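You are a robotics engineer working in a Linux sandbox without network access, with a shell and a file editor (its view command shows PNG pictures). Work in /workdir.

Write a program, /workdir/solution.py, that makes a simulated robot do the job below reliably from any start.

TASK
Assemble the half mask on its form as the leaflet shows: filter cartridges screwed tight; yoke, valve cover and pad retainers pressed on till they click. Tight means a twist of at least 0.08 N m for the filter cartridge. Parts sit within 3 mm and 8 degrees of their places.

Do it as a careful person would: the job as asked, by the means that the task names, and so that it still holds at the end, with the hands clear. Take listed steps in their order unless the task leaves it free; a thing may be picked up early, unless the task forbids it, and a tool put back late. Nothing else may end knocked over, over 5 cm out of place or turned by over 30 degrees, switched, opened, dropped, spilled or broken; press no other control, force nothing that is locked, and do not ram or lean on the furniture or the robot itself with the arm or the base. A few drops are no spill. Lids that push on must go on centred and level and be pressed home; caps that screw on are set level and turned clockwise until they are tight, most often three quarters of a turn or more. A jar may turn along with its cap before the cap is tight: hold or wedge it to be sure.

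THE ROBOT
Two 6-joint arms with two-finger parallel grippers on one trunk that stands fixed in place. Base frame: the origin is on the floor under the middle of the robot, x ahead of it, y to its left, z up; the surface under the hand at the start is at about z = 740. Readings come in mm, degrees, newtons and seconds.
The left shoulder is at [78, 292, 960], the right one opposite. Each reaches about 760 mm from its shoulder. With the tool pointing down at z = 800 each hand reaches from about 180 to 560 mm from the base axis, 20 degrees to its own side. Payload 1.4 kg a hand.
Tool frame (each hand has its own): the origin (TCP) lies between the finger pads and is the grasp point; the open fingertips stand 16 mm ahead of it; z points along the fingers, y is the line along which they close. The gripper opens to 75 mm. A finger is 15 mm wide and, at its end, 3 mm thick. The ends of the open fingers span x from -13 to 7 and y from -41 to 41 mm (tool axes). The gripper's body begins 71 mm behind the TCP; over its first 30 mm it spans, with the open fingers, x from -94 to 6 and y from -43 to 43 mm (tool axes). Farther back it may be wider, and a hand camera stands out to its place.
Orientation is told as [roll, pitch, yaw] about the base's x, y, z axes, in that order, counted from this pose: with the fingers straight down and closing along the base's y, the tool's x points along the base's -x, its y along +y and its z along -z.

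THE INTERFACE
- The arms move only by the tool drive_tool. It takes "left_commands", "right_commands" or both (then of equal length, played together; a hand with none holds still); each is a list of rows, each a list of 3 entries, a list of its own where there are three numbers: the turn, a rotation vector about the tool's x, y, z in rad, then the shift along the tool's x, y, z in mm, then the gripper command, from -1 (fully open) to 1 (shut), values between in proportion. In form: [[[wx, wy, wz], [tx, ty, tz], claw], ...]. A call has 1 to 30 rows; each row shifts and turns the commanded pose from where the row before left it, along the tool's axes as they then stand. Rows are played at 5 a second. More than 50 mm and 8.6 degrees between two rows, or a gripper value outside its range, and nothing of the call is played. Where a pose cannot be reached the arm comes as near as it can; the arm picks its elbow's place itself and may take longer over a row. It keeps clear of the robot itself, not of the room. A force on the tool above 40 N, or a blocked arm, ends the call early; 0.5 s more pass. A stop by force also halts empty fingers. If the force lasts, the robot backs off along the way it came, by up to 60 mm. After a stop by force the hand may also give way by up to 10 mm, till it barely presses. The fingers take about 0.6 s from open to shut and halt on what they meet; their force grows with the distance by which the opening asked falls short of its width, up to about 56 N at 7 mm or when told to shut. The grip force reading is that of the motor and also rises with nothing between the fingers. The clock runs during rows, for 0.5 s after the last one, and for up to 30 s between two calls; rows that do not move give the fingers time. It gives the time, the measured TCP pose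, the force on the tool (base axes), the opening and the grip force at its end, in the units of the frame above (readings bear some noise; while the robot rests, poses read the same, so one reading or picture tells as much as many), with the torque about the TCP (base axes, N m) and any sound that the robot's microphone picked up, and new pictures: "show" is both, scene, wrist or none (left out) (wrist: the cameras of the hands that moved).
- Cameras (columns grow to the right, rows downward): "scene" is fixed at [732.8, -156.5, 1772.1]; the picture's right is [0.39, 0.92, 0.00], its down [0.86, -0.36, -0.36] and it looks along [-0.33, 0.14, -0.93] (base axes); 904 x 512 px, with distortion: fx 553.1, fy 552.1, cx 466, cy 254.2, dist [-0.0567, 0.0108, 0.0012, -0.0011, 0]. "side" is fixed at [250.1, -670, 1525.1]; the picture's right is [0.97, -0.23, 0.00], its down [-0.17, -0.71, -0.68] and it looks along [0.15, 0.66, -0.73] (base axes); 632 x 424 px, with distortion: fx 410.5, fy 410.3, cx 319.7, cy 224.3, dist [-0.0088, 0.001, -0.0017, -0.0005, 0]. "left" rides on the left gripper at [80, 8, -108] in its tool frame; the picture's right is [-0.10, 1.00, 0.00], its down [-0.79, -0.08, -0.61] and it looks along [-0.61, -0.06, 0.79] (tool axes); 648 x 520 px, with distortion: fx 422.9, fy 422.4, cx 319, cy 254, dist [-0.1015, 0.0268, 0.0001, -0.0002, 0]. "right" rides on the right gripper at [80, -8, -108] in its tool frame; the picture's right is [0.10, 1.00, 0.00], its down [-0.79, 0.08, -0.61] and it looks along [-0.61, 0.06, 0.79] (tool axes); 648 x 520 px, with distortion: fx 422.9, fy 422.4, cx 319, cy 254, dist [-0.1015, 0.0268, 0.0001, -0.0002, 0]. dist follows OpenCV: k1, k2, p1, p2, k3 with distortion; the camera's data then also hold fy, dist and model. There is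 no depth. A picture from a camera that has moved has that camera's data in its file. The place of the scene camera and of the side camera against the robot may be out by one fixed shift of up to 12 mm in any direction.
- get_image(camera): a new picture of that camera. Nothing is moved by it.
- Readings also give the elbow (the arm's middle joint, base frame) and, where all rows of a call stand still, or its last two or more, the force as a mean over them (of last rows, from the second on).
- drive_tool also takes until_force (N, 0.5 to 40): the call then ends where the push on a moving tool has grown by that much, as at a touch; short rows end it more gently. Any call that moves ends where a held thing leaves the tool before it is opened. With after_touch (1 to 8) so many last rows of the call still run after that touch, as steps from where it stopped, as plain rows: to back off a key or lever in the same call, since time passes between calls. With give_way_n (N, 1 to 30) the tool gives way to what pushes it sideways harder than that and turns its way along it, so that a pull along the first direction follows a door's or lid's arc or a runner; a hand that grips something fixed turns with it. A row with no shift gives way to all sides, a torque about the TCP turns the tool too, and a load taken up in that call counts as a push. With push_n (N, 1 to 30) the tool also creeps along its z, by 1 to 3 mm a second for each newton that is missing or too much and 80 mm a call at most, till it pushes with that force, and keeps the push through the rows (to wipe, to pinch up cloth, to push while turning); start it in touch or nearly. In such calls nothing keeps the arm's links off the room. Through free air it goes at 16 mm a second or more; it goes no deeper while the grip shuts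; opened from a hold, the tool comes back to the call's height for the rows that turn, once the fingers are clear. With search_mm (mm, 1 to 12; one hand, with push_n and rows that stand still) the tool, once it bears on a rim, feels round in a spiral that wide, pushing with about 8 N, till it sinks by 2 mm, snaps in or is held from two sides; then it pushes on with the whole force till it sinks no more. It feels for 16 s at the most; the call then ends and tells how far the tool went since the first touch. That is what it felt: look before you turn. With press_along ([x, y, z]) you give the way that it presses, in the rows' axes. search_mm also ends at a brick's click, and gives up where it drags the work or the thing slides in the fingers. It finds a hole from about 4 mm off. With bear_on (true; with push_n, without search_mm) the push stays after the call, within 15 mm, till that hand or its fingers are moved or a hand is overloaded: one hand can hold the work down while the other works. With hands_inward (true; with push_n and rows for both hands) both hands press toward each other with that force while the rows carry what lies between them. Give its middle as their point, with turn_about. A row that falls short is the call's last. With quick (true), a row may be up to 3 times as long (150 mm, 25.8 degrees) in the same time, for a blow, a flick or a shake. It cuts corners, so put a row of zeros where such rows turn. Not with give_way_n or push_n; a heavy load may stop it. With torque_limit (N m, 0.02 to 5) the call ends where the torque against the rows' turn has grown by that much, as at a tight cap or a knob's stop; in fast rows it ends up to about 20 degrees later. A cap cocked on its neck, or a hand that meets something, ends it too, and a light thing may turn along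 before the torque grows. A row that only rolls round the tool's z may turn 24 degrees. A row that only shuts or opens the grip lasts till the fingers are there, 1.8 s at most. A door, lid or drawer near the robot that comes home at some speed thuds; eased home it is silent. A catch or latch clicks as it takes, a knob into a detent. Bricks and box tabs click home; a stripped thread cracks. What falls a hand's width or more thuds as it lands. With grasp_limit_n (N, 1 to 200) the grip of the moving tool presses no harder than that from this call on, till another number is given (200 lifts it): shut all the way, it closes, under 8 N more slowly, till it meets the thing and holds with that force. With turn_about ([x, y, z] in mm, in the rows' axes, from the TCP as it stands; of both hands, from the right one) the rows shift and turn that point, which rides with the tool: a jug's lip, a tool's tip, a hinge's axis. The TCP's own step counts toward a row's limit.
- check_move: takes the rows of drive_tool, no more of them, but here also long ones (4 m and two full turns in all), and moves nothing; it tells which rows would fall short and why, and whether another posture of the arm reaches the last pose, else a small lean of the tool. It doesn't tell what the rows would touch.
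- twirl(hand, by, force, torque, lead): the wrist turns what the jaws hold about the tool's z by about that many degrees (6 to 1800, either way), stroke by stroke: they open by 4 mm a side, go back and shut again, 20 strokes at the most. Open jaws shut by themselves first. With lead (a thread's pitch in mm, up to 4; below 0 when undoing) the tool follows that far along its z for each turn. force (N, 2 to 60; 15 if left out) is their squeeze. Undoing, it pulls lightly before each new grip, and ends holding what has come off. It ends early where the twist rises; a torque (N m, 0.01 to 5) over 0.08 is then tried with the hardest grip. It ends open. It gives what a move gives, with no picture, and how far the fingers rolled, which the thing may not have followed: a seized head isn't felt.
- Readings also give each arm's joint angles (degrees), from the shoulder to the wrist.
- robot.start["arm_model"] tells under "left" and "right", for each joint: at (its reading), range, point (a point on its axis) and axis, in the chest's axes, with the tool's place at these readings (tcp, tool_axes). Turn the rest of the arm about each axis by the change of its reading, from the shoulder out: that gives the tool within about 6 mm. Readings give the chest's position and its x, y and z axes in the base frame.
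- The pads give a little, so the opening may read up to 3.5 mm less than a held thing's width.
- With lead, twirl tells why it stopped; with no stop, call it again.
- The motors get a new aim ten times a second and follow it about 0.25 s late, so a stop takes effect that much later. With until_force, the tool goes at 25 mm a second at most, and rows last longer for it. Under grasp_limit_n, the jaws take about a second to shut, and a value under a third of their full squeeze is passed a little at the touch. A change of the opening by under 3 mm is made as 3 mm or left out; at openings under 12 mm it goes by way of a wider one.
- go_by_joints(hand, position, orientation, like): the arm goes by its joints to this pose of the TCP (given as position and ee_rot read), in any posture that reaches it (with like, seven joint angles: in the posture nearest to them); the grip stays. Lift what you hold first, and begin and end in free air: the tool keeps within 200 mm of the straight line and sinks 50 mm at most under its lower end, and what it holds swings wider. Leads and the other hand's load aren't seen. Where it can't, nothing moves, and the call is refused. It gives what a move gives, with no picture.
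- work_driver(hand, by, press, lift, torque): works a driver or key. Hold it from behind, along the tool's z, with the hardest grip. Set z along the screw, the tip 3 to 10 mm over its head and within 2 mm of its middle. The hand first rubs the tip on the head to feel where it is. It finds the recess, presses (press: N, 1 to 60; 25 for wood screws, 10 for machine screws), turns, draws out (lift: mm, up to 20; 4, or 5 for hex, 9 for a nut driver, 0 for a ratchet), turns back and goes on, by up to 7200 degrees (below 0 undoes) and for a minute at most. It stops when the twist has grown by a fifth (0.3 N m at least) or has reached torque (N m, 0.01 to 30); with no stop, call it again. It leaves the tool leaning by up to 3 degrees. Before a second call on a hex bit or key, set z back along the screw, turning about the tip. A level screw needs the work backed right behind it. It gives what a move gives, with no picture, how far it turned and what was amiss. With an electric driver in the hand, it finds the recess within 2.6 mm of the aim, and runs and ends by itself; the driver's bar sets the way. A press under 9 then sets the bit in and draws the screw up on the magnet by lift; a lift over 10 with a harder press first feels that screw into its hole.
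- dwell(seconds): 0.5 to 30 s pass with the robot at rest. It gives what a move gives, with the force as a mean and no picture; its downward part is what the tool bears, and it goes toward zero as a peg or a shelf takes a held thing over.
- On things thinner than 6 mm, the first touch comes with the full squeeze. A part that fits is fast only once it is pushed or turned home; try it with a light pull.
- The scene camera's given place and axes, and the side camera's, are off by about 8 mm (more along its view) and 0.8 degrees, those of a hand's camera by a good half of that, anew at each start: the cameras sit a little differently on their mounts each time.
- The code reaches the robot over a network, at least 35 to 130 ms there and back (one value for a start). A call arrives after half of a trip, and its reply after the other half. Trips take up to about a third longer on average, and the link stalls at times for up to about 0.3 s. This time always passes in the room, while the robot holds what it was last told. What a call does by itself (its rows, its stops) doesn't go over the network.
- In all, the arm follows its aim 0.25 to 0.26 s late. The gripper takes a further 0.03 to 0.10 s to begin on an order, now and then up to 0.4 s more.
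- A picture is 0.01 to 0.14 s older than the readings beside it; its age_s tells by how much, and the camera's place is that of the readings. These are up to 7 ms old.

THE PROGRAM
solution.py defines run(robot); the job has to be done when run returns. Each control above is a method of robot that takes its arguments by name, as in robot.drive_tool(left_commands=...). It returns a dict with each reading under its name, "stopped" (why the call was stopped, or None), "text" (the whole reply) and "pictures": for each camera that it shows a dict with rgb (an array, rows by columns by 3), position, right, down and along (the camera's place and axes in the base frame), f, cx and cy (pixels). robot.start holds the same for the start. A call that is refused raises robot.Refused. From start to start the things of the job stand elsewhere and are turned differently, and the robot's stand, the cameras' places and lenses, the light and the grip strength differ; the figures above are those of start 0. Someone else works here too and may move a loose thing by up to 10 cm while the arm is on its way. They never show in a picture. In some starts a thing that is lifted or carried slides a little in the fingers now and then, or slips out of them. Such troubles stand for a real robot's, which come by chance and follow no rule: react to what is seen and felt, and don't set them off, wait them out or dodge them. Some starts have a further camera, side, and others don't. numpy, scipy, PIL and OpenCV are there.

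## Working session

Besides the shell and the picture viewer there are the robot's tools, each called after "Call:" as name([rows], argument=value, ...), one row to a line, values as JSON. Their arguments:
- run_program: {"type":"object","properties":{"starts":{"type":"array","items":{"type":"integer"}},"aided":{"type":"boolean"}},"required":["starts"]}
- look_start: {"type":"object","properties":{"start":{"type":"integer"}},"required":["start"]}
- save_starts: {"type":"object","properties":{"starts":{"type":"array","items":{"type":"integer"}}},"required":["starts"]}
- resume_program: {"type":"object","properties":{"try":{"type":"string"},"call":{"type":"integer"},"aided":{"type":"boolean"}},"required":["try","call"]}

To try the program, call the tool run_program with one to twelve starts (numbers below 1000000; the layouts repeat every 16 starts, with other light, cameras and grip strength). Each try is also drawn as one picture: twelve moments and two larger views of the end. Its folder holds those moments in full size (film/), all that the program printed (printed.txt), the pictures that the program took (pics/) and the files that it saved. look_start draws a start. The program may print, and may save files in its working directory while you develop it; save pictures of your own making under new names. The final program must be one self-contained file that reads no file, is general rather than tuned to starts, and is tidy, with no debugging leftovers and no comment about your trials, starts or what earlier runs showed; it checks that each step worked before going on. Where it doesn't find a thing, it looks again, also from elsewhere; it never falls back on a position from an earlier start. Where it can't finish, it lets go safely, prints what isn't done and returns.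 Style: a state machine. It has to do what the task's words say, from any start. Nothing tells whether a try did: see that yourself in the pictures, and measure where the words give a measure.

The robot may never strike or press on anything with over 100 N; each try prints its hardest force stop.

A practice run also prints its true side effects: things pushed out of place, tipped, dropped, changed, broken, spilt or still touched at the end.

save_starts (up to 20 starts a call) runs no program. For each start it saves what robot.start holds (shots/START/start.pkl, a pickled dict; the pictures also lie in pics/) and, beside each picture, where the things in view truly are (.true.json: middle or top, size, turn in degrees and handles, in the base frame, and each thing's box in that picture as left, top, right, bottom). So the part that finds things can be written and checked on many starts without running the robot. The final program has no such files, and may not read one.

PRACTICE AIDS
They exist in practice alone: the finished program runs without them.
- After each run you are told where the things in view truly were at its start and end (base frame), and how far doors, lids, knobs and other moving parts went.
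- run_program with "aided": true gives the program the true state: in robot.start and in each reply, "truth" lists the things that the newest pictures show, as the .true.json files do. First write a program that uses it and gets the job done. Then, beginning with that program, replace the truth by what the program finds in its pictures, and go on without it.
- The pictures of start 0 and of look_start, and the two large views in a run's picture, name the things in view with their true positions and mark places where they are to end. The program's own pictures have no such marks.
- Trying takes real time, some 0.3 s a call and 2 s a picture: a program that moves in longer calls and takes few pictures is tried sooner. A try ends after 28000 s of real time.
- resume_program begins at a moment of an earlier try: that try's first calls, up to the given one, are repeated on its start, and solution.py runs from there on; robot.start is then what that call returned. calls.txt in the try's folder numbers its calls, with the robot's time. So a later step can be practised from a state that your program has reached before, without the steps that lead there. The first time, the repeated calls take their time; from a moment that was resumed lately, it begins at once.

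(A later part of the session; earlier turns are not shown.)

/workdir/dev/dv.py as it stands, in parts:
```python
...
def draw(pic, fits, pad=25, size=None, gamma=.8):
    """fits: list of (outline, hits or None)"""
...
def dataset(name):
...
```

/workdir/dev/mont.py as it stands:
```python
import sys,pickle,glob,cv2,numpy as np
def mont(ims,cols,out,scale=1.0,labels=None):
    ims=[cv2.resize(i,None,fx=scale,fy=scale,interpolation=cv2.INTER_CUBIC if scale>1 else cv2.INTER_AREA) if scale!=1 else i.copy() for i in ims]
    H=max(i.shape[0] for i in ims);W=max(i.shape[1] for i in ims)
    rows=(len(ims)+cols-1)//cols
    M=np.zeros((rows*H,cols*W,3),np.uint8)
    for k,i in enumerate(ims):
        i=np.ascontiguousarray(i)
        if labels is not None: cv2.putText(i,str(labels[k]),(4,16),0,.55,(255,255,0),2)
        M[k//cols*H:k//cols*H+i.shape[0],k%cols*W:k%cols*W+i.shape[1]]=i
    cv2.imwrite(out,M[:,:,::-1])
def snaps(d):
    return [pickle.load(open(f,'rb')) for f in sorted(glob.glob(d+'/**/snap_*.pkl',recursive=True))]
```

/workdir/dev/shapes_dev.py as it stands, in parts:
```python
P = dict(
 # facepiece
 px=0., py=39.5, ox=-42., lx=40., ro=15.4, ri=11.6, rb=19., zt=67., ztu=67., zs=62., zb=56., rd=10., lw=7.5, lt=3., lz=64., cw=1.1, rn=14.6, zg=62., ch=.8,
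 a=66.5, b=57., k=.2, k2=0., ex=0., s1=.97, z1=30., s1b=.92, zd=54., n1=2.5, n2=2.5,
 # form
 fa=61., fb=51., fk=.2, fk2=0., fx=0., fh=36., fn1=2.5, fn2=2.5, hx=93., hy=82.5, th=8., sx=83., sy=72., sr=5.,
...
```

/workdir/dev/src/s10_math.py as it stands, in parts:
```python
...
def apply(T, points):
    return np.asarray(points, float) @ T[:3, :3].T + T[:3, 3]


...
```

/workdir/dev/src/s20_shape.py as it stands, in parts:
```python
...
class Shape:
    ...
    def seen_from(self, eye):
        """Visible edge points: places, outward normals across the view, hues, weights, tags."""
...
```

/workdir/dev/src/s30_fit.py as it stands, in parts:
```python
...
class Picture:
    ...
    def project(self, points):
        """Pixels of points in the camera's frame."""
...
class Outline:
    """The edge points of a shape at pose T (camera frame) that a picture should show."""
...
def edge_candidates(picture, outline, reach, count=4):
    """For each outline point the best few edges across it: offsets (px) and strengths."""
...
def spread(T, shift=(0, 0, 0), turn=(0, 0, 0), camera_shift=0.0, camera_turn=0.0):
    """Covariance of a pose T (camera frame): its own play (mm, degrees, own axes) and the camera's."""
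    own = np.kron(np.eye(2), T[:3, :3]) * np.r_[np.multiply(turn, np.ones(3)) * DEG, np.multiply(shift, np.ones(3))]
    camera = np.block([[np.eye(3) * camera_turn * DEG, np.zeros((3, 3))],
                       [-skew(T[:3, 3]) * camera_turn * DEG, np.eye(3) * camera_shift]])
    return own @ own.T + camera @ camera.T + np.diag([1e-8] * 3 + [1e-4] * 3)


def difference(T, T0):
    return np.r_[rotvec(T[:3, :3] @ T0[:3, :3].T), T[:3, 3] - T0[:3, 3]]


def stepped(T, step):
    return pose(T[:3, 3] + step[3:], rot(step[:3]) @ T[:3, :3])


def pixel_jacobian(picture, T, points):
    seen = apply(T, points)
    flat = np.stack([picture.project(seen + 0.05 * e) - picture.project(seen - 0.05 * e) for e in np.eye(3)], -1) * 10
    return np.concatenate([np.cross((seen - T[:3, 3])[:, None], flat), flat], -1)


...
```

View /workdir/tmp/m0.png

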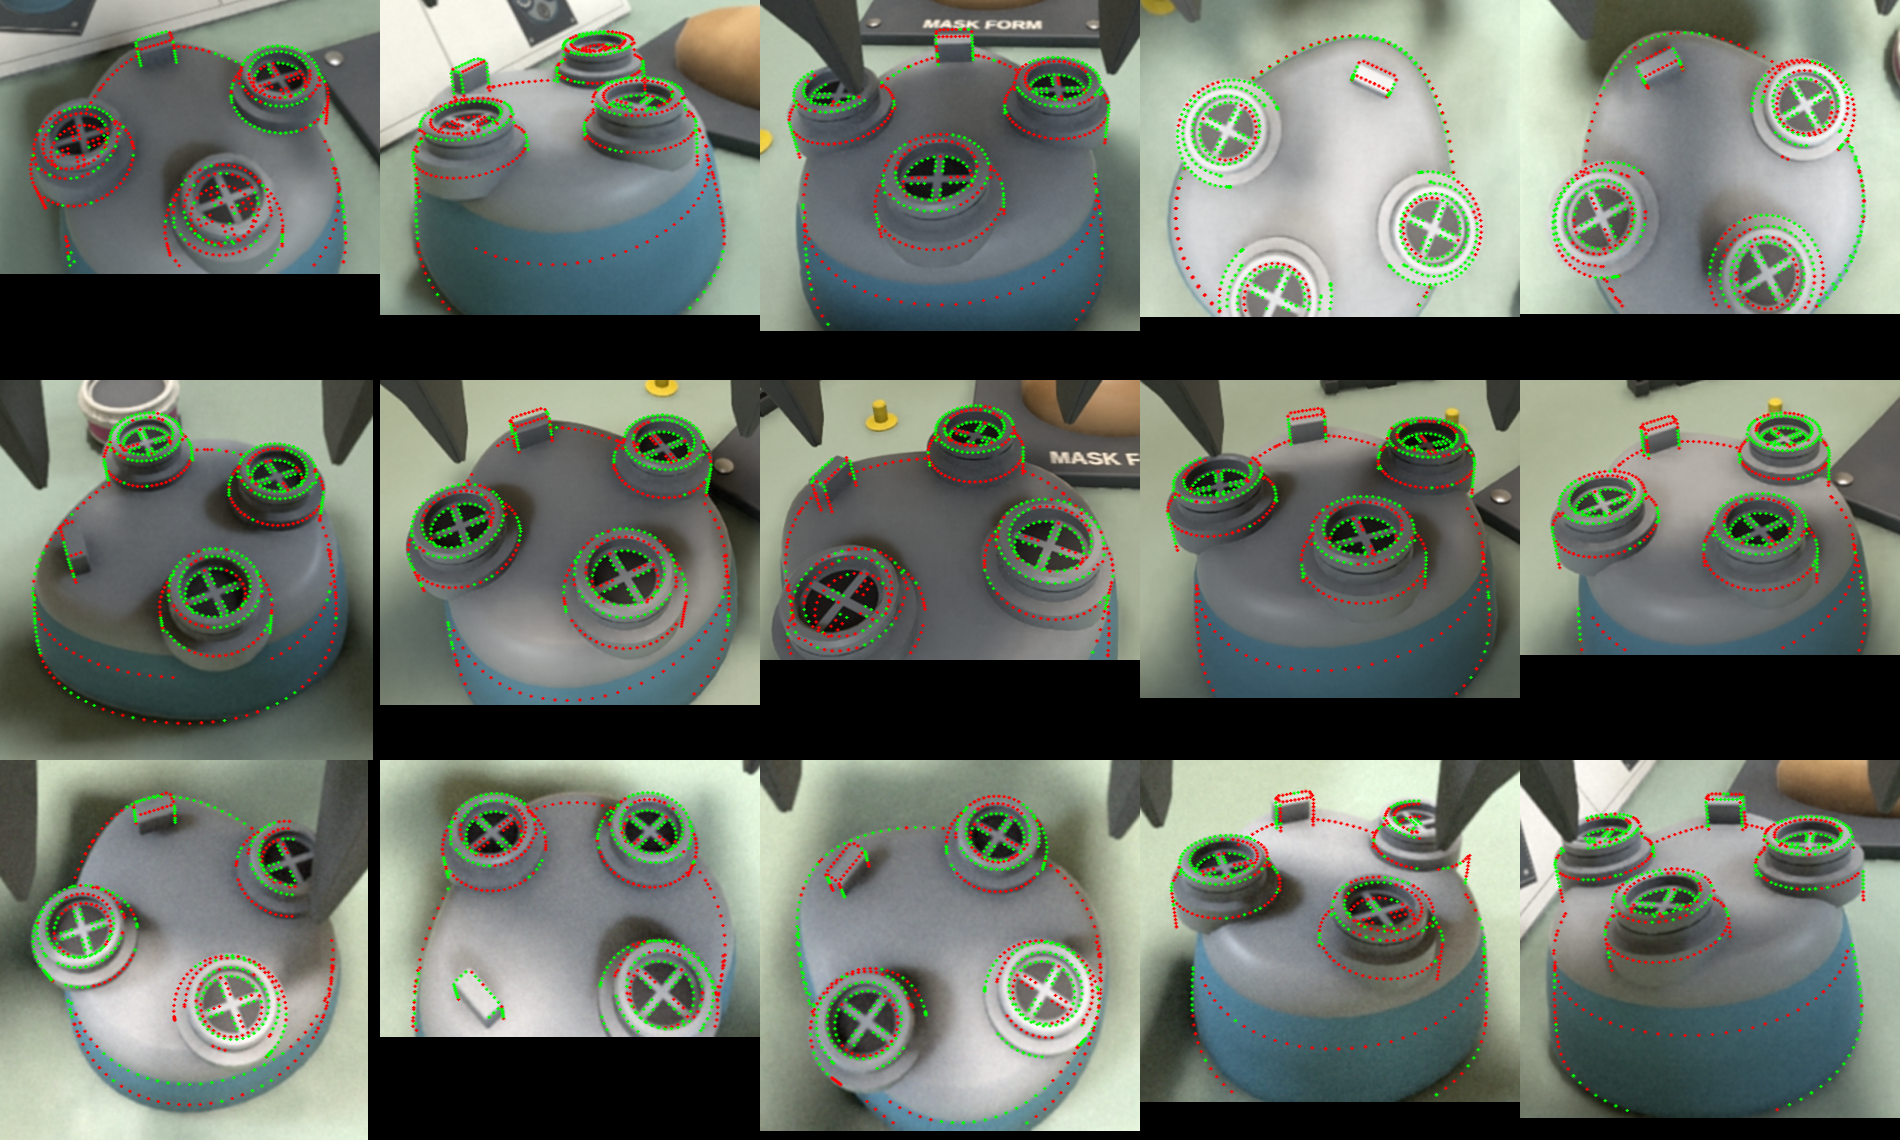

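```bash
cd /workdir/dev; cat > calib.py <<'EOF'
from dv import *
from scipy.spatial import cKDTree
def calibrate(D, build, names, sym=False, rounds=((12, 3), (8, 2), (5, 1.2), (4, .8), (3, .7), (3, .6)), search=44, own=2, sig={}, minscore=.35):
    P0 = dict(P)
    sh = build(P)
    for d in D:
        G = inv(d['pic'].pose) @ d['W']; d.setdefault('G', G)
        d.setdefault('C', spread(G, own, (0, 0, 0 if sym else 2), 6, 2.5))
        d['f'] = Fit(d['pic'], sh, d['G'], d['C'], search=search, reaches=(10, 7, 4))
    for it, (reach, width) in enumerate(rounds):
        sh = build(P); eps = [.002 if n in ('k', 'k2', 'fk', 'fk2', 's1', 's1b') else .03 for n in names]
        pert = [build({**P, n: P[n] + e}) for n, e in zip(names, eps)]
        for s in pert: s.solids = []
        sg = np.array([sig.get(n, e * 130) for n, e in zip(names, eps)])
        items = []
        for d in D:
            pic = d['pic']
            f = d['f'] = Fit(pic, sh, d['G'], d['C'], start=d['f'].T, search=search if it in (2, 3) and d['f'].score < .6 else 0, reaches=(7, 4, 3))
            if f.score < minscore: continue
            o = Outline(pic, sh, f.T); off, st = edge_candidates(pic, o, reach)
            J = (pixel_jacobian(pic, f.T, o.points) * o.across[..., None]).sum(1)
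            ids = {t: i for i, t in enumerate(set(o.tags))}
            key = lambda pts, tags: np.c_[pts, [100. * ids.get(t, -1) for t in tags]]
            K = []
            for s, e in zip(pert, eps):
                pts, _, _, _, tags = s.seen_from(inv(f.T)[:3, 3])
                dist, j = cKDTree(key(pts, tags)).query(key(o.points, o.tags))
                K.append(((pic.project(apply(f.T, pts[j])) - o.pixels) * o.across).sum(1) / e * (dist < .9))
            items.append((d, o, off, st, J, np.array(K).T, np.zeros(6)))
        dp = np.zeros(len(names)); e0 = np.array([P[n] - P0[n] for n in names])
        for k in range(8):
            H = np.diag(1 / sg ** 2); g = -(e0 + dp) / sg ** 2; back = []
            for d, o, off, st, J, K, step in items:
                miss = off - (J @ step + K @ dp)[:, None]
                b = st ** 2 * np.exp(-.5 * (miss / width) ** 2); b /= b.sum(1, keepdims=True) + .06
                w = o.weights * b.sum(1) / (6 * width ** 2); pull = o.weights * (b * miss).sum(1) / (6 * width ** 2)
                pr = np.linalg.inv(d['C']); A = np.linalg.inv((J.T * w) @ J + pr); B = (J.T * w) @ K
                ga = J.T @ pull - pr @ (difference(d['f'].T, d['G']) + step)
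                H += (K.T * w) @ K - B.T @ A @ B; g += K.T @ pull - B.T @ A @ ga; back.append((A, B, ga))
            dd = np.linalg.solve(H, g); dp += dd
            for it_, (A, B, ga) in zip(items, back): it_[6][:] += A @ (ga - B @ dd)
        for n, v in zip(names, dp): P[n] = round(float(P[n] + v), 3)
        for it_ in items: it_[0]['f'].T = stepped(it_[0]['f'].T, it_[6])
    sd = np.sqrt(np.diag(np.linalg.inv(H)))
    print(' '.join('%s=%.2f(%.2f)' % (n, P[n], s) for n, s in zip(names, sd)))
    sh = build(P)
    for d in D: d['f'] = Fit(d['pic'], sh, d['G'], d['C'], start=d['f'].T, reaches=(4, 3))
    print('scores', np.array([d['f'].score for d in D]))
    ok = [d['f'] for d in D if d['f'].count]
    tags = np.concatenate([f.outline.tags for f in ok]); hits = np.concatenate([f.hits for f in ok])
    print({str(t): round(float(hits[tags == t].mean()), 2) for t in sorted(set(tags))})
    old = json.load(open('P.json')) if os.path.exists('P.json') else {}
    old.update({n: P[n] for n in names}); json.dump(old, open('P.json', 'w'))
def show(D, out, cols=5, size=380):
    D = [d for d in D if d['f'].count]
    mont([draw(d['pic'], [(d['f'].outline, d['f'].hits)], size=size) for d in D], cols, out, labels=[d['id'] for d in D])
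EOF
cat > t2.py <<'EOF'
from calib import *
P.update(z1=39., zb=58., lz=62., zd=55.5, ri=12.)
D = dataset('mask facepiece')
calibrate(D, facepiece, 'px py ox lx ro ri rb zs zb rd lw lt lz cw ztu b k k2 s1 z1 s1b zd n1 n2'.split())
show(D[::3][:15], '../tmp/m0.png')
EOF
time python3 t2.py
```

```text
px=1.97(0.04) py=39.65(0.04) ox=-39.64(0.05) lx=40.63(0.06) ro=11.57(0.02) ri=11.13(0.02) rb=18.80(0.02) zs=62.77(0.02) zb=58.62(0.02) rd=9.39(0.02) lw=7.66(0.04) lt=3.23(0.03) lz=62.11(0.05) cw=1.23(0.01) ztu=67.01(0.03) b=56.57(0.09) k=0.26(0.00) k2=0.00(0.00) s1=0.97(0.00) z1=41.27(0.06) s1b=0.89(0.00) zd=55.63(0.49) n1=6.40(0.63) n2=1.77(0.08)
scores [0.77 0.68 0.72 0.7  0.72 0.69 0.74 0.76 0.73 0.74 0.71 0.74 0.7  0.75 0.79 0.76 0.81 0.78 0.79 0.79 0.79 0.74 0.76 0.82 0.73 0.78 0.75 0.79 0.76 0.72 0.75 0.74 0.77 0.76 0.72 0.78 0.77 0.71 0.75
 0.7  0.73 0.65 0.74 0.72 0.72 0.72 0.73 0.74 0.76 0.71 0.77 0.69]
{'band': 0.88, 'bossi': 0.74, 'bosso': 0.71, 'bosswi': 0.76, 'bosswo': 0.75, 'crossi': 0.84, 'crosso': 0.87, 'disci': 0.62, 'disco': 0.64, 'dome': 0.78, 'foot': 0.24, 'inneri': 0.78, 'innero': 0.76, 'lug001': 0.74, 'lug011': 0.76, 'lug110': 0.83, 'lug111': 0.71, 'lug200': 0.79, 'lug201': 0.81, 'lug210': 0.8, 'lug211': 0.78, 'necki': 0.5, 'necko': 0.46, 'outeri': 0.81, 'outero': 0.8, 'skirt': 0.74}
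real	1m30.991s
user	1m37.284s
sys	0m0.832s
```

View /workdir/tmp/m0.png

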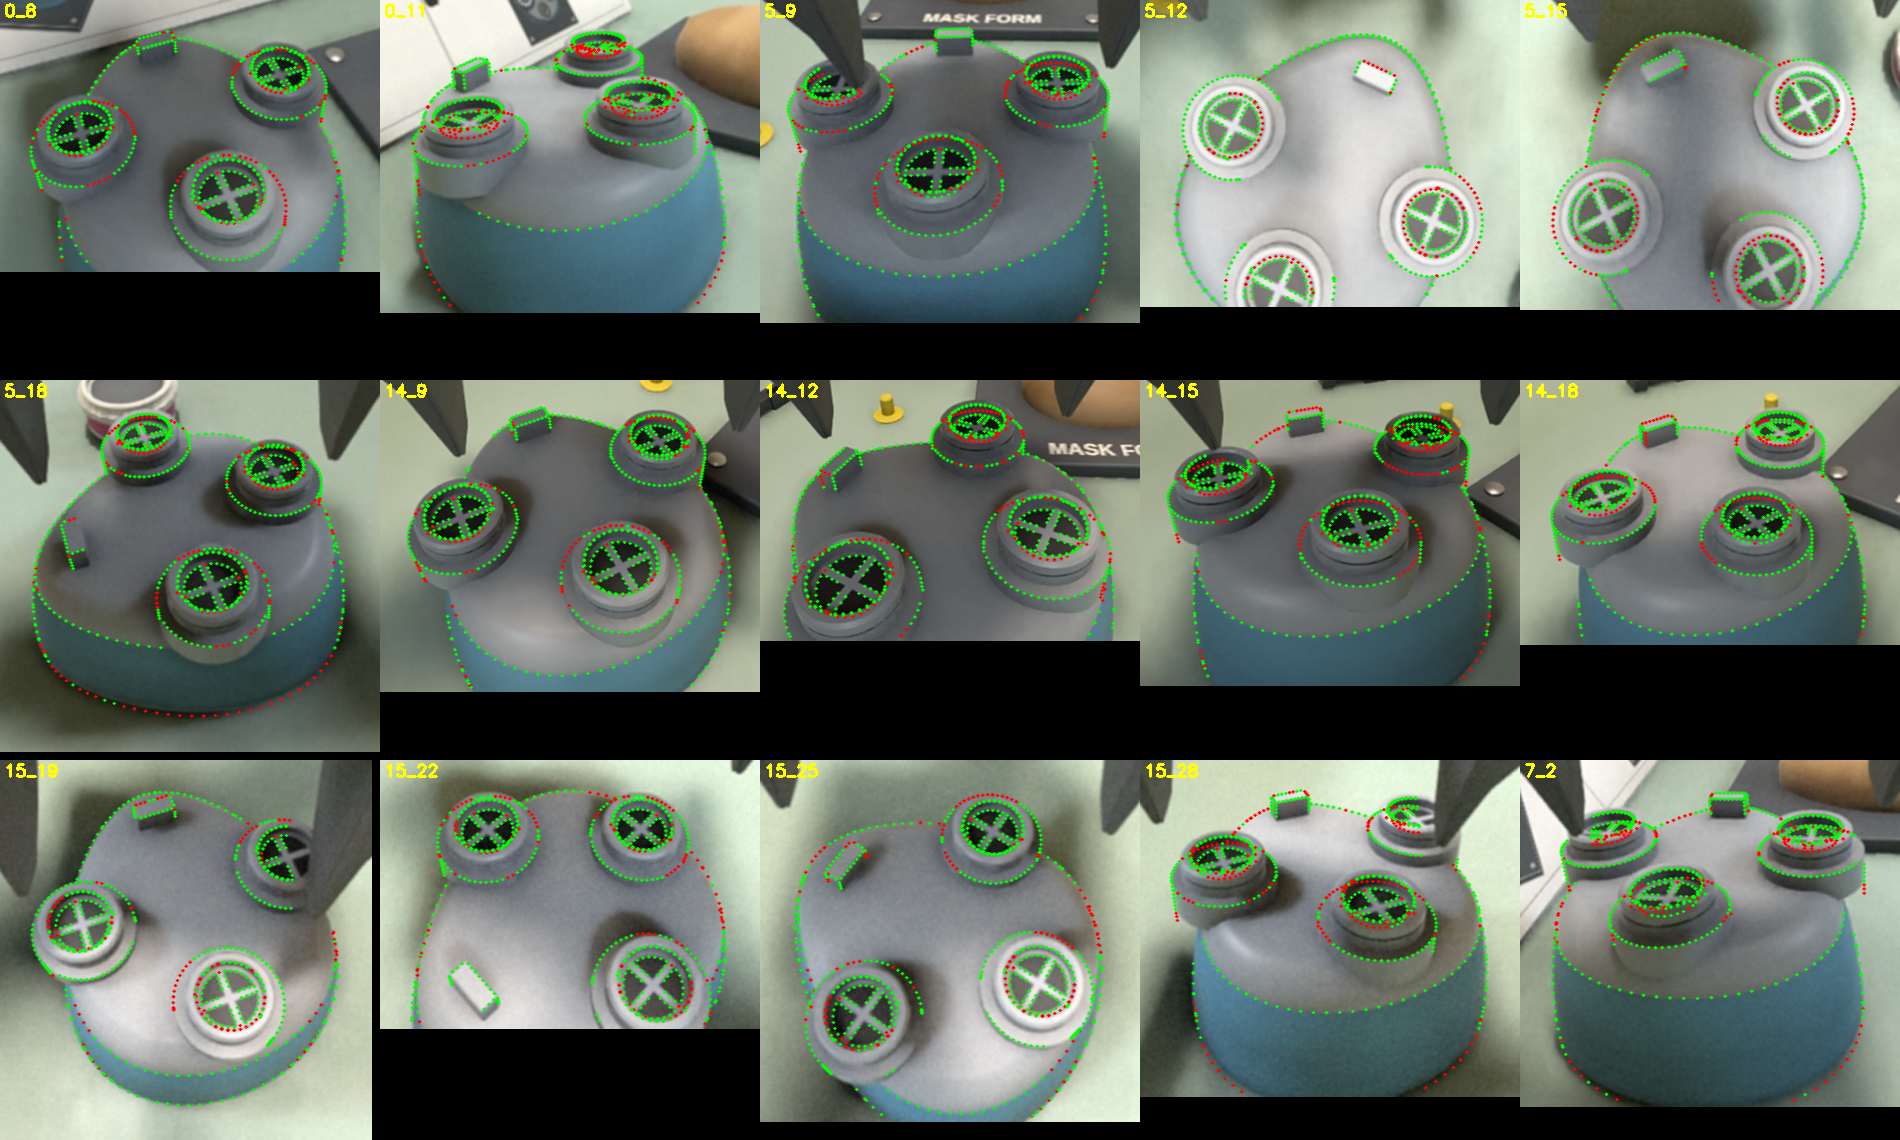

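```bash
cd /workdir; ls; ls dev dev/src runs
```

```text
dev
pics
runs
shots
solution.py
start0
tmp
dev:
P.json
aik.py
base.py
calib.py
dv.py
e1.py
e2.py
e3.py
e4.py
e5.py
kin.py
mont.py
mot0.py
mot1.py
shapes_dev.py
src
t1.py
t2.py

dev/src:
s10_math.py
s20_shape.py
s30_fit.py

runs:
002_start1
003_start0
004_start0
005_start0
006_start0
007_start0
008_start14
008_start15
008_start5
008_start7
```

```bash
cd /workdir/dev; cat src/s10_math.py src/s20_shape.py src/s30_fit.py
```

```text
import itertools

import cv2
import numpy as np
from scipy import ndimage
from scipy.spatial.transform import Rotation

# ---------------------------------------------------------------- rigid poses (4 x 4, mm)

X, Y, Z = np.eye(3)
DOWN = np.diag([-1.0, 1.0, -1.0])
DEG = np.pi / 180


def unit(v):
    return v / (np.linalg.norm(v, axis=-1, keepdims=True) + 1e-12)


def rot(vector):
    return cv2.Rodrigues(np.array(vector, float))[0]


def rotvec(matrix):
    return Rotation.from_matrix(matrix[:3, :3]).as_rotvec()


def pose(at=(0, 0, 0), turn=np.eye(3)):
    T = np.eye(4)
    T[:3, :3], T[:3, 3] = turn, at
    return T


def upright(at, yaw=0.0):
    return pose(at, rot(Z * yaw * DEG))


def inv(T):
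    return pose(-T[:3, :3].T @ T[:3, 3], T[:3, :3].T)


def apply(T, points):
    return np.asarray(points, float) @ T[:3, :3].T + T[:3, 3]


def moved(T, shift):
    return pose(T[:3, 3] + shift, T[:3, :3])


def turned(T, vector, about):
    R = rot(vector)
    return pose(about + R @ (T[:3, 3] - about), R @ T[:3, :3])


def yaw_of(T):
    return np.arctan2(T[1, 0] - T[0, 1], T[0, 0] + T[1, 1]) / DEG


def lean_of(T):
    return np.arccos(np.clip(T[2, 2], -1, 1)) / DEG


def wrap(angle, period=360.0):
    return (angle + period / 2) % period - period / 2


def skew(v):
    return np.array([[0, -v[2], v[1]], [v[2], 0, -v[0]], [-v[1], v[0], 0]])


def nearest_rotation(matrix):
    u, _, vt = np.linalg.svd(matrix)
    return u @ vt


def swing(a, b):
    """Rotation vector of the shortest turn from direction a to direction b."""
    axis = np.cross(a, b)
    return unit(axis) * np.arctan2(np.linalg.norm(axis), a @ b)


# ---------------------------------------------------------------- edge models

# How the colour changes on leaving a material across its outline (weights on R, G, B).
HUES = {
    "any": (0, 0, 0),
    "dark": (0.33, 0.33, 0.33),
    "light": (-0.33, -0.33, -0.33),
    "yellow": (-0.4, -0.3, 0.9),
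    "orange": (-0.9, 0.3, 0.5),
    "blue": (1.1, 0.0, -0.9),
    "teal": (1.3, -0.3, -0.9),
    "magenta": (-0.5, 1.1, -0.3),
    "wood": (-0.9, 0.1, 0.7),
    "grey": (-1.0, 2.0, -1.0),
}
HUE_NAMES = list(HUES)
HUE_WEIGHTS = np.array(list(HUES.values()), np.float32)


class Shape:
    """A rigid body as sharp edges, curved surfaces (for outlines) and solids (for hiding)."""

    def __init__(self):
        self.edges, self.surfaces, self.solids = [], [], []

    def edge(self, points, tangents, face_a, face_b, hue, out=None, weight=1.0, tag=""):
        """An edge between two faces; with `out` its hue holds even where both faces show."""
        painted = out is not None
        columns = [points, tangents, face_a, face_b, out if painted else np.add(face_a, face_b)]
        columns = [np.broadcast_to(np.asarray(c, float), np.shape(points)) for c in columns]
        self.edges.append((np.stack(columns, 1), HUE_NAMES.index(hue), painted, weight, tag))

    def ring(self, radius, z, face_a, face_b, hue, at=(0, 0), out=None, weight=1.0, tag=""):
        """A level circle; its faces and `out` are given as (radial, upward) directions."""
        angle = np.linspace(0, 2 * np.pi, max(12, int(radius * 3.2)), endpoint=False)
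        radial = np.c_[np.cos(angle), np.sin(angle), 0 * angle]
        a, b, out = [d and unit(radial * d[0] + Z * d[1]) for d in (face_a, face_b, out)]
        self.edge(radial * radius + (*at, z), np.cross(Z, radial), a, b, hue, out, weight, tag)

    def line(self, start, end, face_a, face_b, hue, out=None, weight=1.0, tag="", step=1.8):
        start, end = np.array(start, float), np.array(end, float)
        n = max(2, int(np.linalg.norm(end - start) / step))
        points = start + (end - start) * (np.arange(n)[:, None] + 0.75) / (n + 0.5)
        self.edge(points, unit(end - start), face_a, face_b, hue, out, weight, tag)

    def surface(self, grid, hue, weight=1.0, tag=""):
        """A smooth surface as closed rings, from the bottom up, each anticlockwise."""
        around = np.roll(grid, -1, 1) - np.roll(grid, 1, 1)
        normals = unit(np.cross(around, np.gradient(grid, axis=0)))
        self.surfaces.append((grid, normals, HUE_NAMES.index(hue), weight, tag))

    def wall(self, radius, z0, z1, hue, at=(0, 0), weight=1.0, tag=""):
        angle = np.linspace(0, 2 * np.pi, 72, endpoint=False)
        heights = np.linspace(z0 + 0.6, z1 - 0.6, max(2, int((z1 - z0) / 1.6)))
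        x, y = at[0] + radius * np.cos(angle), at[1] + radius * np.sin(angle)
        self.surface(np.array([np.c_[x, y, 0 * x + z] for z in heights]), hue, weight, tag)

    def tube(self, outer, z0, z1, at=(0, 0), inner=0.0):
        def inside(p):
            r = np.hypot(p[..., 0] - at[0], p[..., 1] - at[1])
            return (r < outer - 0.25) & (r >= inner + 0.25 * (inner > 0)) & (p[..., 2] > z0 + 0.25) & (p[..., 2] < z1 - 0.25)
        self.solids.append(inside)

    def block(self, low, high):
        low, high = np.add(low, 0.25), np.add(high, -0.25)
        self.solids.append(lambda p: ((p > low) & (p < high)).all(-1))

    def box(self, low, high, hue, weight=1.0, tag="", step=1.8, solid=True):
        ends = np.array([low, high], float)
        for k in range(3):
            i, j = (k + 1) % 3, (k + 2) % 3
            for a, b in itertools.product((0, 1), repeat=2):
                line = ends.copy()
                line[:, i], line[:, j] = ends[a, i], ends[b, j]
                faces = np.eye(3)[i] * (2 * a - 1), np.eye(3)[j] * (2 * b - 1)
                self.line(*line, *faces, hue, weight=weight, tag=f"{tag}{k}{a}{b}", step=step)
        if solid:
            self.block(low, high)

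    def add(self, other, T=np.eye(4), edges=True):
        """Take in another shape that stands at T; without `edges` it only hides things."""
        back, R = inv(T), T[:3, :3]
        self.solids += [lambda p, f=f: f(apply(back, p)) for f in other.solids]
        if edges:
            for data, *rest in other.edges:
                data = data @ R.T
                data[:, 0] += T[:3, 3]
                self.edges.append((data, *rest))
            self.surfaces += [(apply(T, grid), normals @ R.T, *rest) for grid, normals, *rest in other.surfaces]
        return self

    def hides(self, points, eye, reach=np.geomspace(0.7, 130, 44)):
        """Which of the points this shape hides from the eye."""
        samples = points[:, None] + unit(eye - points)[:, None] * reach[:, None]
        hidden = np.zeros(len(points), bool)
        for inside in self.solids:
            hidden[~hidden] = inside(samples[~hidden]).any(1)
        return hidden

    def seen_from(self, eye):
        """Visible edge points: places, outward normals across the view, hues, weights, tags."""
        found = []
        for data, hue, painted, weight, tag in self.edges:
            point, tangent, face_a, face_b, out = data.transpose(1, 0, 2)
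            view = unit(eye - point)
            a, b = (face_a * view).sum(1), (face_b * view).sum(1)
            normal = np.cross(tangent, view)
            keep = (np.maximum(a, b) > 0.03) & (np.linalg.norm(normal, axis=1) > 0.15)
            normal = unit(normal) * np.sign((normal * out).sum(1))[:, None]
            outline = painted | (np.minimum(a, b) < 0)
            weights = weight * np.where(outline, 1.0, 0.5 * (np.minimum(a, b) > 0.15))
            keep &= weights > 0
            found.append((point[keep], normal[keep], (hue * outline)[keep], weights[keep], np.full(keep.sum(), tag)))
        for grid, normals, hue, weight, tag in self.surfaces:
            facing = (normals * (eye - grid)).sum(-1)
            for axis in (0, 1):
                after = np.roll(facing, -1, axis)
                crossing = facing * after < 0
                if axis == 0:
                    crossing[-1] = False
                share = (facing[crossing] / (facing - after)[crossing])[:, None]
                point, normal = [v[crossing] * (1 - share) + np.roll(v, -1, axis)[crossing] * share for v in (grid, normals)]
                n = len(point)
                found.append((point, unit(normal), np.full(n, hue), np.full(n, weight), np.full(n, tag)))
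        columns = [np.concatenate(c) for c in zip(*found)]
        shown = ~self.hides(columns[0], eye)
        return [c[shown] for c in columns]


# ---------------------------------------------------------------- pictures and model fitting

class Picture:
    """One picture with its camera; `pose` is the camera's given place in the base frame."""

    def __init__(self, data):
        self.rgb = cv2.GaussianBlur(data["rgb"].astype(np.float32), (0, 0), 0.6)
        self.focal = np.array([data["f"], data.get("fy", data["f"])], float)
        self.centre = np.array([data["cx"], data["cy"]], float)
        self.dist = np.array(data.get("dist", np.zeros(5)), float)
        self.pose = pose(data["position"], nearest_rotation(np.array([data["right"], data["down"], data["along"]], float).T))
        self.size = np.array(self.rgb.shape[1::-1])
        self.blocked = np.zeros(self.rgb.shape[:2], np.uint8)

    def project(self, points):
        """Pixels of points in the camera's frame."""
        k1, k2, p1, p2, k3 = self.dist
        x, y = (np.clip(points[..., i] / np.maximum(points[..., 2], 1.0), -3, 3) for i in (0, 1))
        r2 = x * x + y * y
        bend = np.minimum(r2, 1.5)
        radial = 1 + bend * (k1 + bend * (k2 + bend * k3))
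        u = x * radial + 2 * p1 * x * y + p2 * (r2 + 2 * x * x)
        v = y * radial + 2 * p2 * x * y + p1 * (r2 + 2 * y * y)
        return np.stack([u, v], -1) * self.focal + self.centre

    def rays(self, pixels):
        matrix = np.array([[self.focal[0], 0, self.centre[0]], [0, self.focal[1], self.centre[1]], [0, 0, 1]])
        flat = cv2.undistortPoints(np.array(pixels, float).reshape(-1, 1, 2), matrix, self.dist)[:, 0]
        return np.c_[flat, np.ones(len(flat))]

    def sample(self, pixels, image=None):
        pixels = pixels.astype(np.float32)
        return cv2.remap(self.rgb if image is None else image, pixels[..., 0], pixels[..., 1],
                         cv2.INTER_LINEAR, borderMode=cv2.BORDER_REPLICATE)

    def free(self, pixels):
        """Which pixels lie in the picture and are not covered by the hand."""
        inside = ((pixels > 3) & (pixels < self.size - 4)).all(-1)
        u, v = np.moveaxis(np.clip(pixels, 0, self.size - 1).astype(int), -1, 0)
        return inside & (self.blocked[v, u] == 0)


class Outline:
    """The edge points of a shape at pose T (camera frame) that a picture should show."""

    def __init__(self, picture, shape, T, hiders=(), most=900, masked=True):
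        points, normals, hues, weights, tags = shape.seen_from(inv(T)[:3, 3])
        seen = apply(T, points)
        pixels = picture.project(seen)
        keep = (seen[:, 2] > 20) & (picture.free(pixels) | (not masked))
        for other, place in hiders:
            back = inv(place)
            keep[keep] = ~other.hides(apply(back, seen[keep]), back[:3, 3], np.arange(1.0, 150, 2.0))
        keep = np.flatnonzero(keep)
        keep = keep[np.linspace(0, len(keep) - 1, min(most, len(keep))).astype(int)]
        self.points, self.pixels, self.hues, self.weights, self.tags = (v[keep] for v in (points, pixels, hues, weights, tags))
        seen, normals = seen[keep], normals[keep] @ T[:3, :3].T
        along = unit(picture.project(seen + 0.1 * unit(np.cross(normals, seen))) - self.pixels)
        across = along[:, ::-1] * (1, -1)
        self.across = across * np.sign((across * (picture.project(seen + 0.1 * normals) - self.pixels)).sum(1))[:, None]
        self.along = along


def contrast(slope, level, hues):
    """Edge strength (about 0 to 1) from colour slopes across an edge and the local brightness."""
    weights = HUE_WEIGHTS[hues].reshape((len(hues),) + (1,) * (slope.ndim - 2) + (3,))
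    plain = 0.5 * np.sqrt((slope ** 2).mean(-1))
    strength = np.where(weights.any(-1), (slope * weights).sum(-1), plain)
    return strength, np.clip(np.tanh(strength / (0.06 * (level + 25))), 0, 1)


def edge_candidates(picture, outline, reach, count=4):
    """For each outline point the best few edges across it: offsets (px) and strengths."""
    steps = np.arange(-reach - 1, reach + 1.01, 0.5)
    line = outline.pixels[:, None] + outline.across[:, None] * steps[:, None]
    colour = sum(picture.sample(line + outline.along[:, None] * t) for t in (-1.3, 0, 1.3)) / 3
    level = ndimage.uniform_filter1d(colour.mean(-1), 9, axis=1)[:, 1:-1]
    raw, strength = contrast(colour[:, 2:] - colour[:, :-2], level, outline.hues)
    before, here, after = raw[:, :-2], raw[:, 1:-1], raw[:, 2:]
    strength = strength[:, 1:-1] * ((here > before) & (here >= after))
    offsets = steps[2:-2] + 0.25 * (after - before) / np.maximum(2 * here - before - after, 1e-3) * (strength > 0)
    best = np.argsort(-strength * np.exp(-0.5 * (offsets / reach) ** 2), axis=1)[:, :count]
    return np.take_along_axis(offsets, best, 1), np.take_along_axis(strength, best, 1)


def best_shift(picture, outline, reach):
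    """The picture shift (px) that lays an outline best on the edges, and its score."""
    stride = 2 if reach > 12 else 1
    smooth = cv2.GaussianBlur(picture.rgb, (0, 0), 0.6 * stride)
    slopes = np.dstack([cv2.Sobel(smooth, cv2.CV_32F, *d, scale=1 / 8) for d in ((1, 0), (0, 1))] + [smooth.mean(-1)])
    slopes[picture.blocked > 0, :6] = 0
    grid = np.arange(-reach, reach + 1, stride)
    shifts = np.stack(np.meshgrid(grid, grid), -1).reshape(-1, 2)
    pick = np.linspace(0, len(outline.pixels) - 1, min(260, len(outline.pixels))).astype(int)
    u, v = np.moveaxis(np.clip(np.rint(outline.pixels[pick, None]).astype(int) + shifts, 0, picture.size - 1), -1, 0)
    local, across = slopes[v, u], outline.across[pick, None, :].astype(np.float32)
    slope = local[..., :3] * across[..., :1] + local[..., 3:6] * across[..., 1:]
    sideways = np.abs(local[..., :3] * across[..., 1:] - local[..., 3:6] * across[..., :1]).mean(-1)
    straight = 1 / (1 + (2 * sideways / (np.abs(slope).mean(-1) + 0.5)) ** 2)
    weights = outline.weights[pick] * np.where(outline.hues[pick] > 0, 1.0, 0.5)
    scores = weights @ (contrast(slope, local[..., 6], outline.hues[pick])[1] * straight) / weights.sum()
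    scores *= 1 - 0.1 * (shifts ** 2).sum(1) / reach ** 2
    return shifts[scores.argmax()], scores.max()


def spread(T, shift=(0, 0, 0), turn=(0, 0, 0), camera_shift=0.0, camera_turn=0.0):
    """Covariance of a pose T (camera frame): its own play (mm, degrees, own axes) and the camera's."""
    own = np.kron(np.eye(2), T[:3, :3]) * np.r_[np.multiply(turn, np.ones(3)) * DEG, np.multiply(shift, np.ones(3))]
    camera = np.block([[np.eye(3) * camera_turn * DEG, np.zeros((3, 3))],
                       [-skew(T[:3, 3]) * camera_turn * DEG, np.eye(3) * camera_shift]])
    return own @ own.T + camera @ camera.T + np.diag([1e-8] * 3 + [1e-4] * 3)


def difference(T, T0):
    return np.r_[rotvec(T[:3, :3] @ T0[:3, :3].T), T[:3, 3] - T0[:3, 3]]


def stepped(T, step):
    return pose(T[:3, 3] + step[3:], rot(step[:3]) @ T[:3, :3])


def pixel_jacobian(picture, T, points):
    seen = apply(T, points)
    flat = np.stack([picture.project(seen + 0.05 * e) - picture.project(seen - 0.05 * e) for e in np.eye(3)], -1) * 10
    return np.concatenate([np.cross((seen - T[:3, 3])[:, None], flat), flat], -1)


class Fit:
    """A shape laid on a picture: pose T in the camera's frame, its covariance, and how well it fits."""

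    def __init__(self, picture, shape, guess, covariance, search=0, hiders=(), start=None, reaches=(7, 4, 3)):
        self.T, self.covariance, self.score, self.count = guess if start is None else start, covariance, 0.0, 0
        prior = np.linalg.inv(covariance)
        if search:
            outline = Outline(picture, shape, self.T, hiders)
            if len(outline.points) < 12:
                return
            shift, _ = best_shift(picture, outline, search)
            J = pixel_jacobian(picture, self.T, outline.points).reshape(-1, 6)
            weight = 2.0 / len(outline.points)
            self.T = stepped(self.T, np.linalg.solve(weight * J.T @ J + prior, weight * J.T @ np.tile(shift, len(J) // 2)))
        for reach in reaches:
            outline = Outline(picture, shape, self.T, hiders)
            if len(outline.points) < 12:
                self.score = 0.0
                return
            offsets, strengths = edge_candidates(picture, outline, reach)
            J = (pixel_jacobian(picture, self.T, outline.points) * outline.across[..., None]).sum(1)
            error, step = difference(self.T, guess), np.zeros(6)
            for width in np.geomspace(reach * 0.45, max(0.6, reach * 0.2), 7):
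                miss = offsets - (J @ step)[:, None]
                belief = strengths ** 2 * np.exp(-0.5 * (miss / width) ** 2)
                belief /= belief.sum(1, keepdims=True) + 0.06
                weight = outline.weights * belief.sum(1) / (6 * width ** 2)
                pull = outline.weights * (belief * miss).sum(1) / (6 * width ** 2)
                information = (J.T * weight) @ J + prior
                step += np.linalg.solve(information, J.T @ pull - prior @ (error + step))
            self.T = stepped(self.T, step)
        miss = offsets - (J @ step)[:, None]
        self.hits = (np.minimum(strengths * 2.5, 1) * np.exp(-0.5 * (miss / 0.9) ** 2)).max(1)
        self.outline, self.count = outline, len(self.hits)
        self.score = float(np.average(self.hits, weights=outline.weights))
        self.covariance = np.linalg.inv(information)
        self.surprise = float(np.sqrt((error + step) @ prior @ (error + step)))
```

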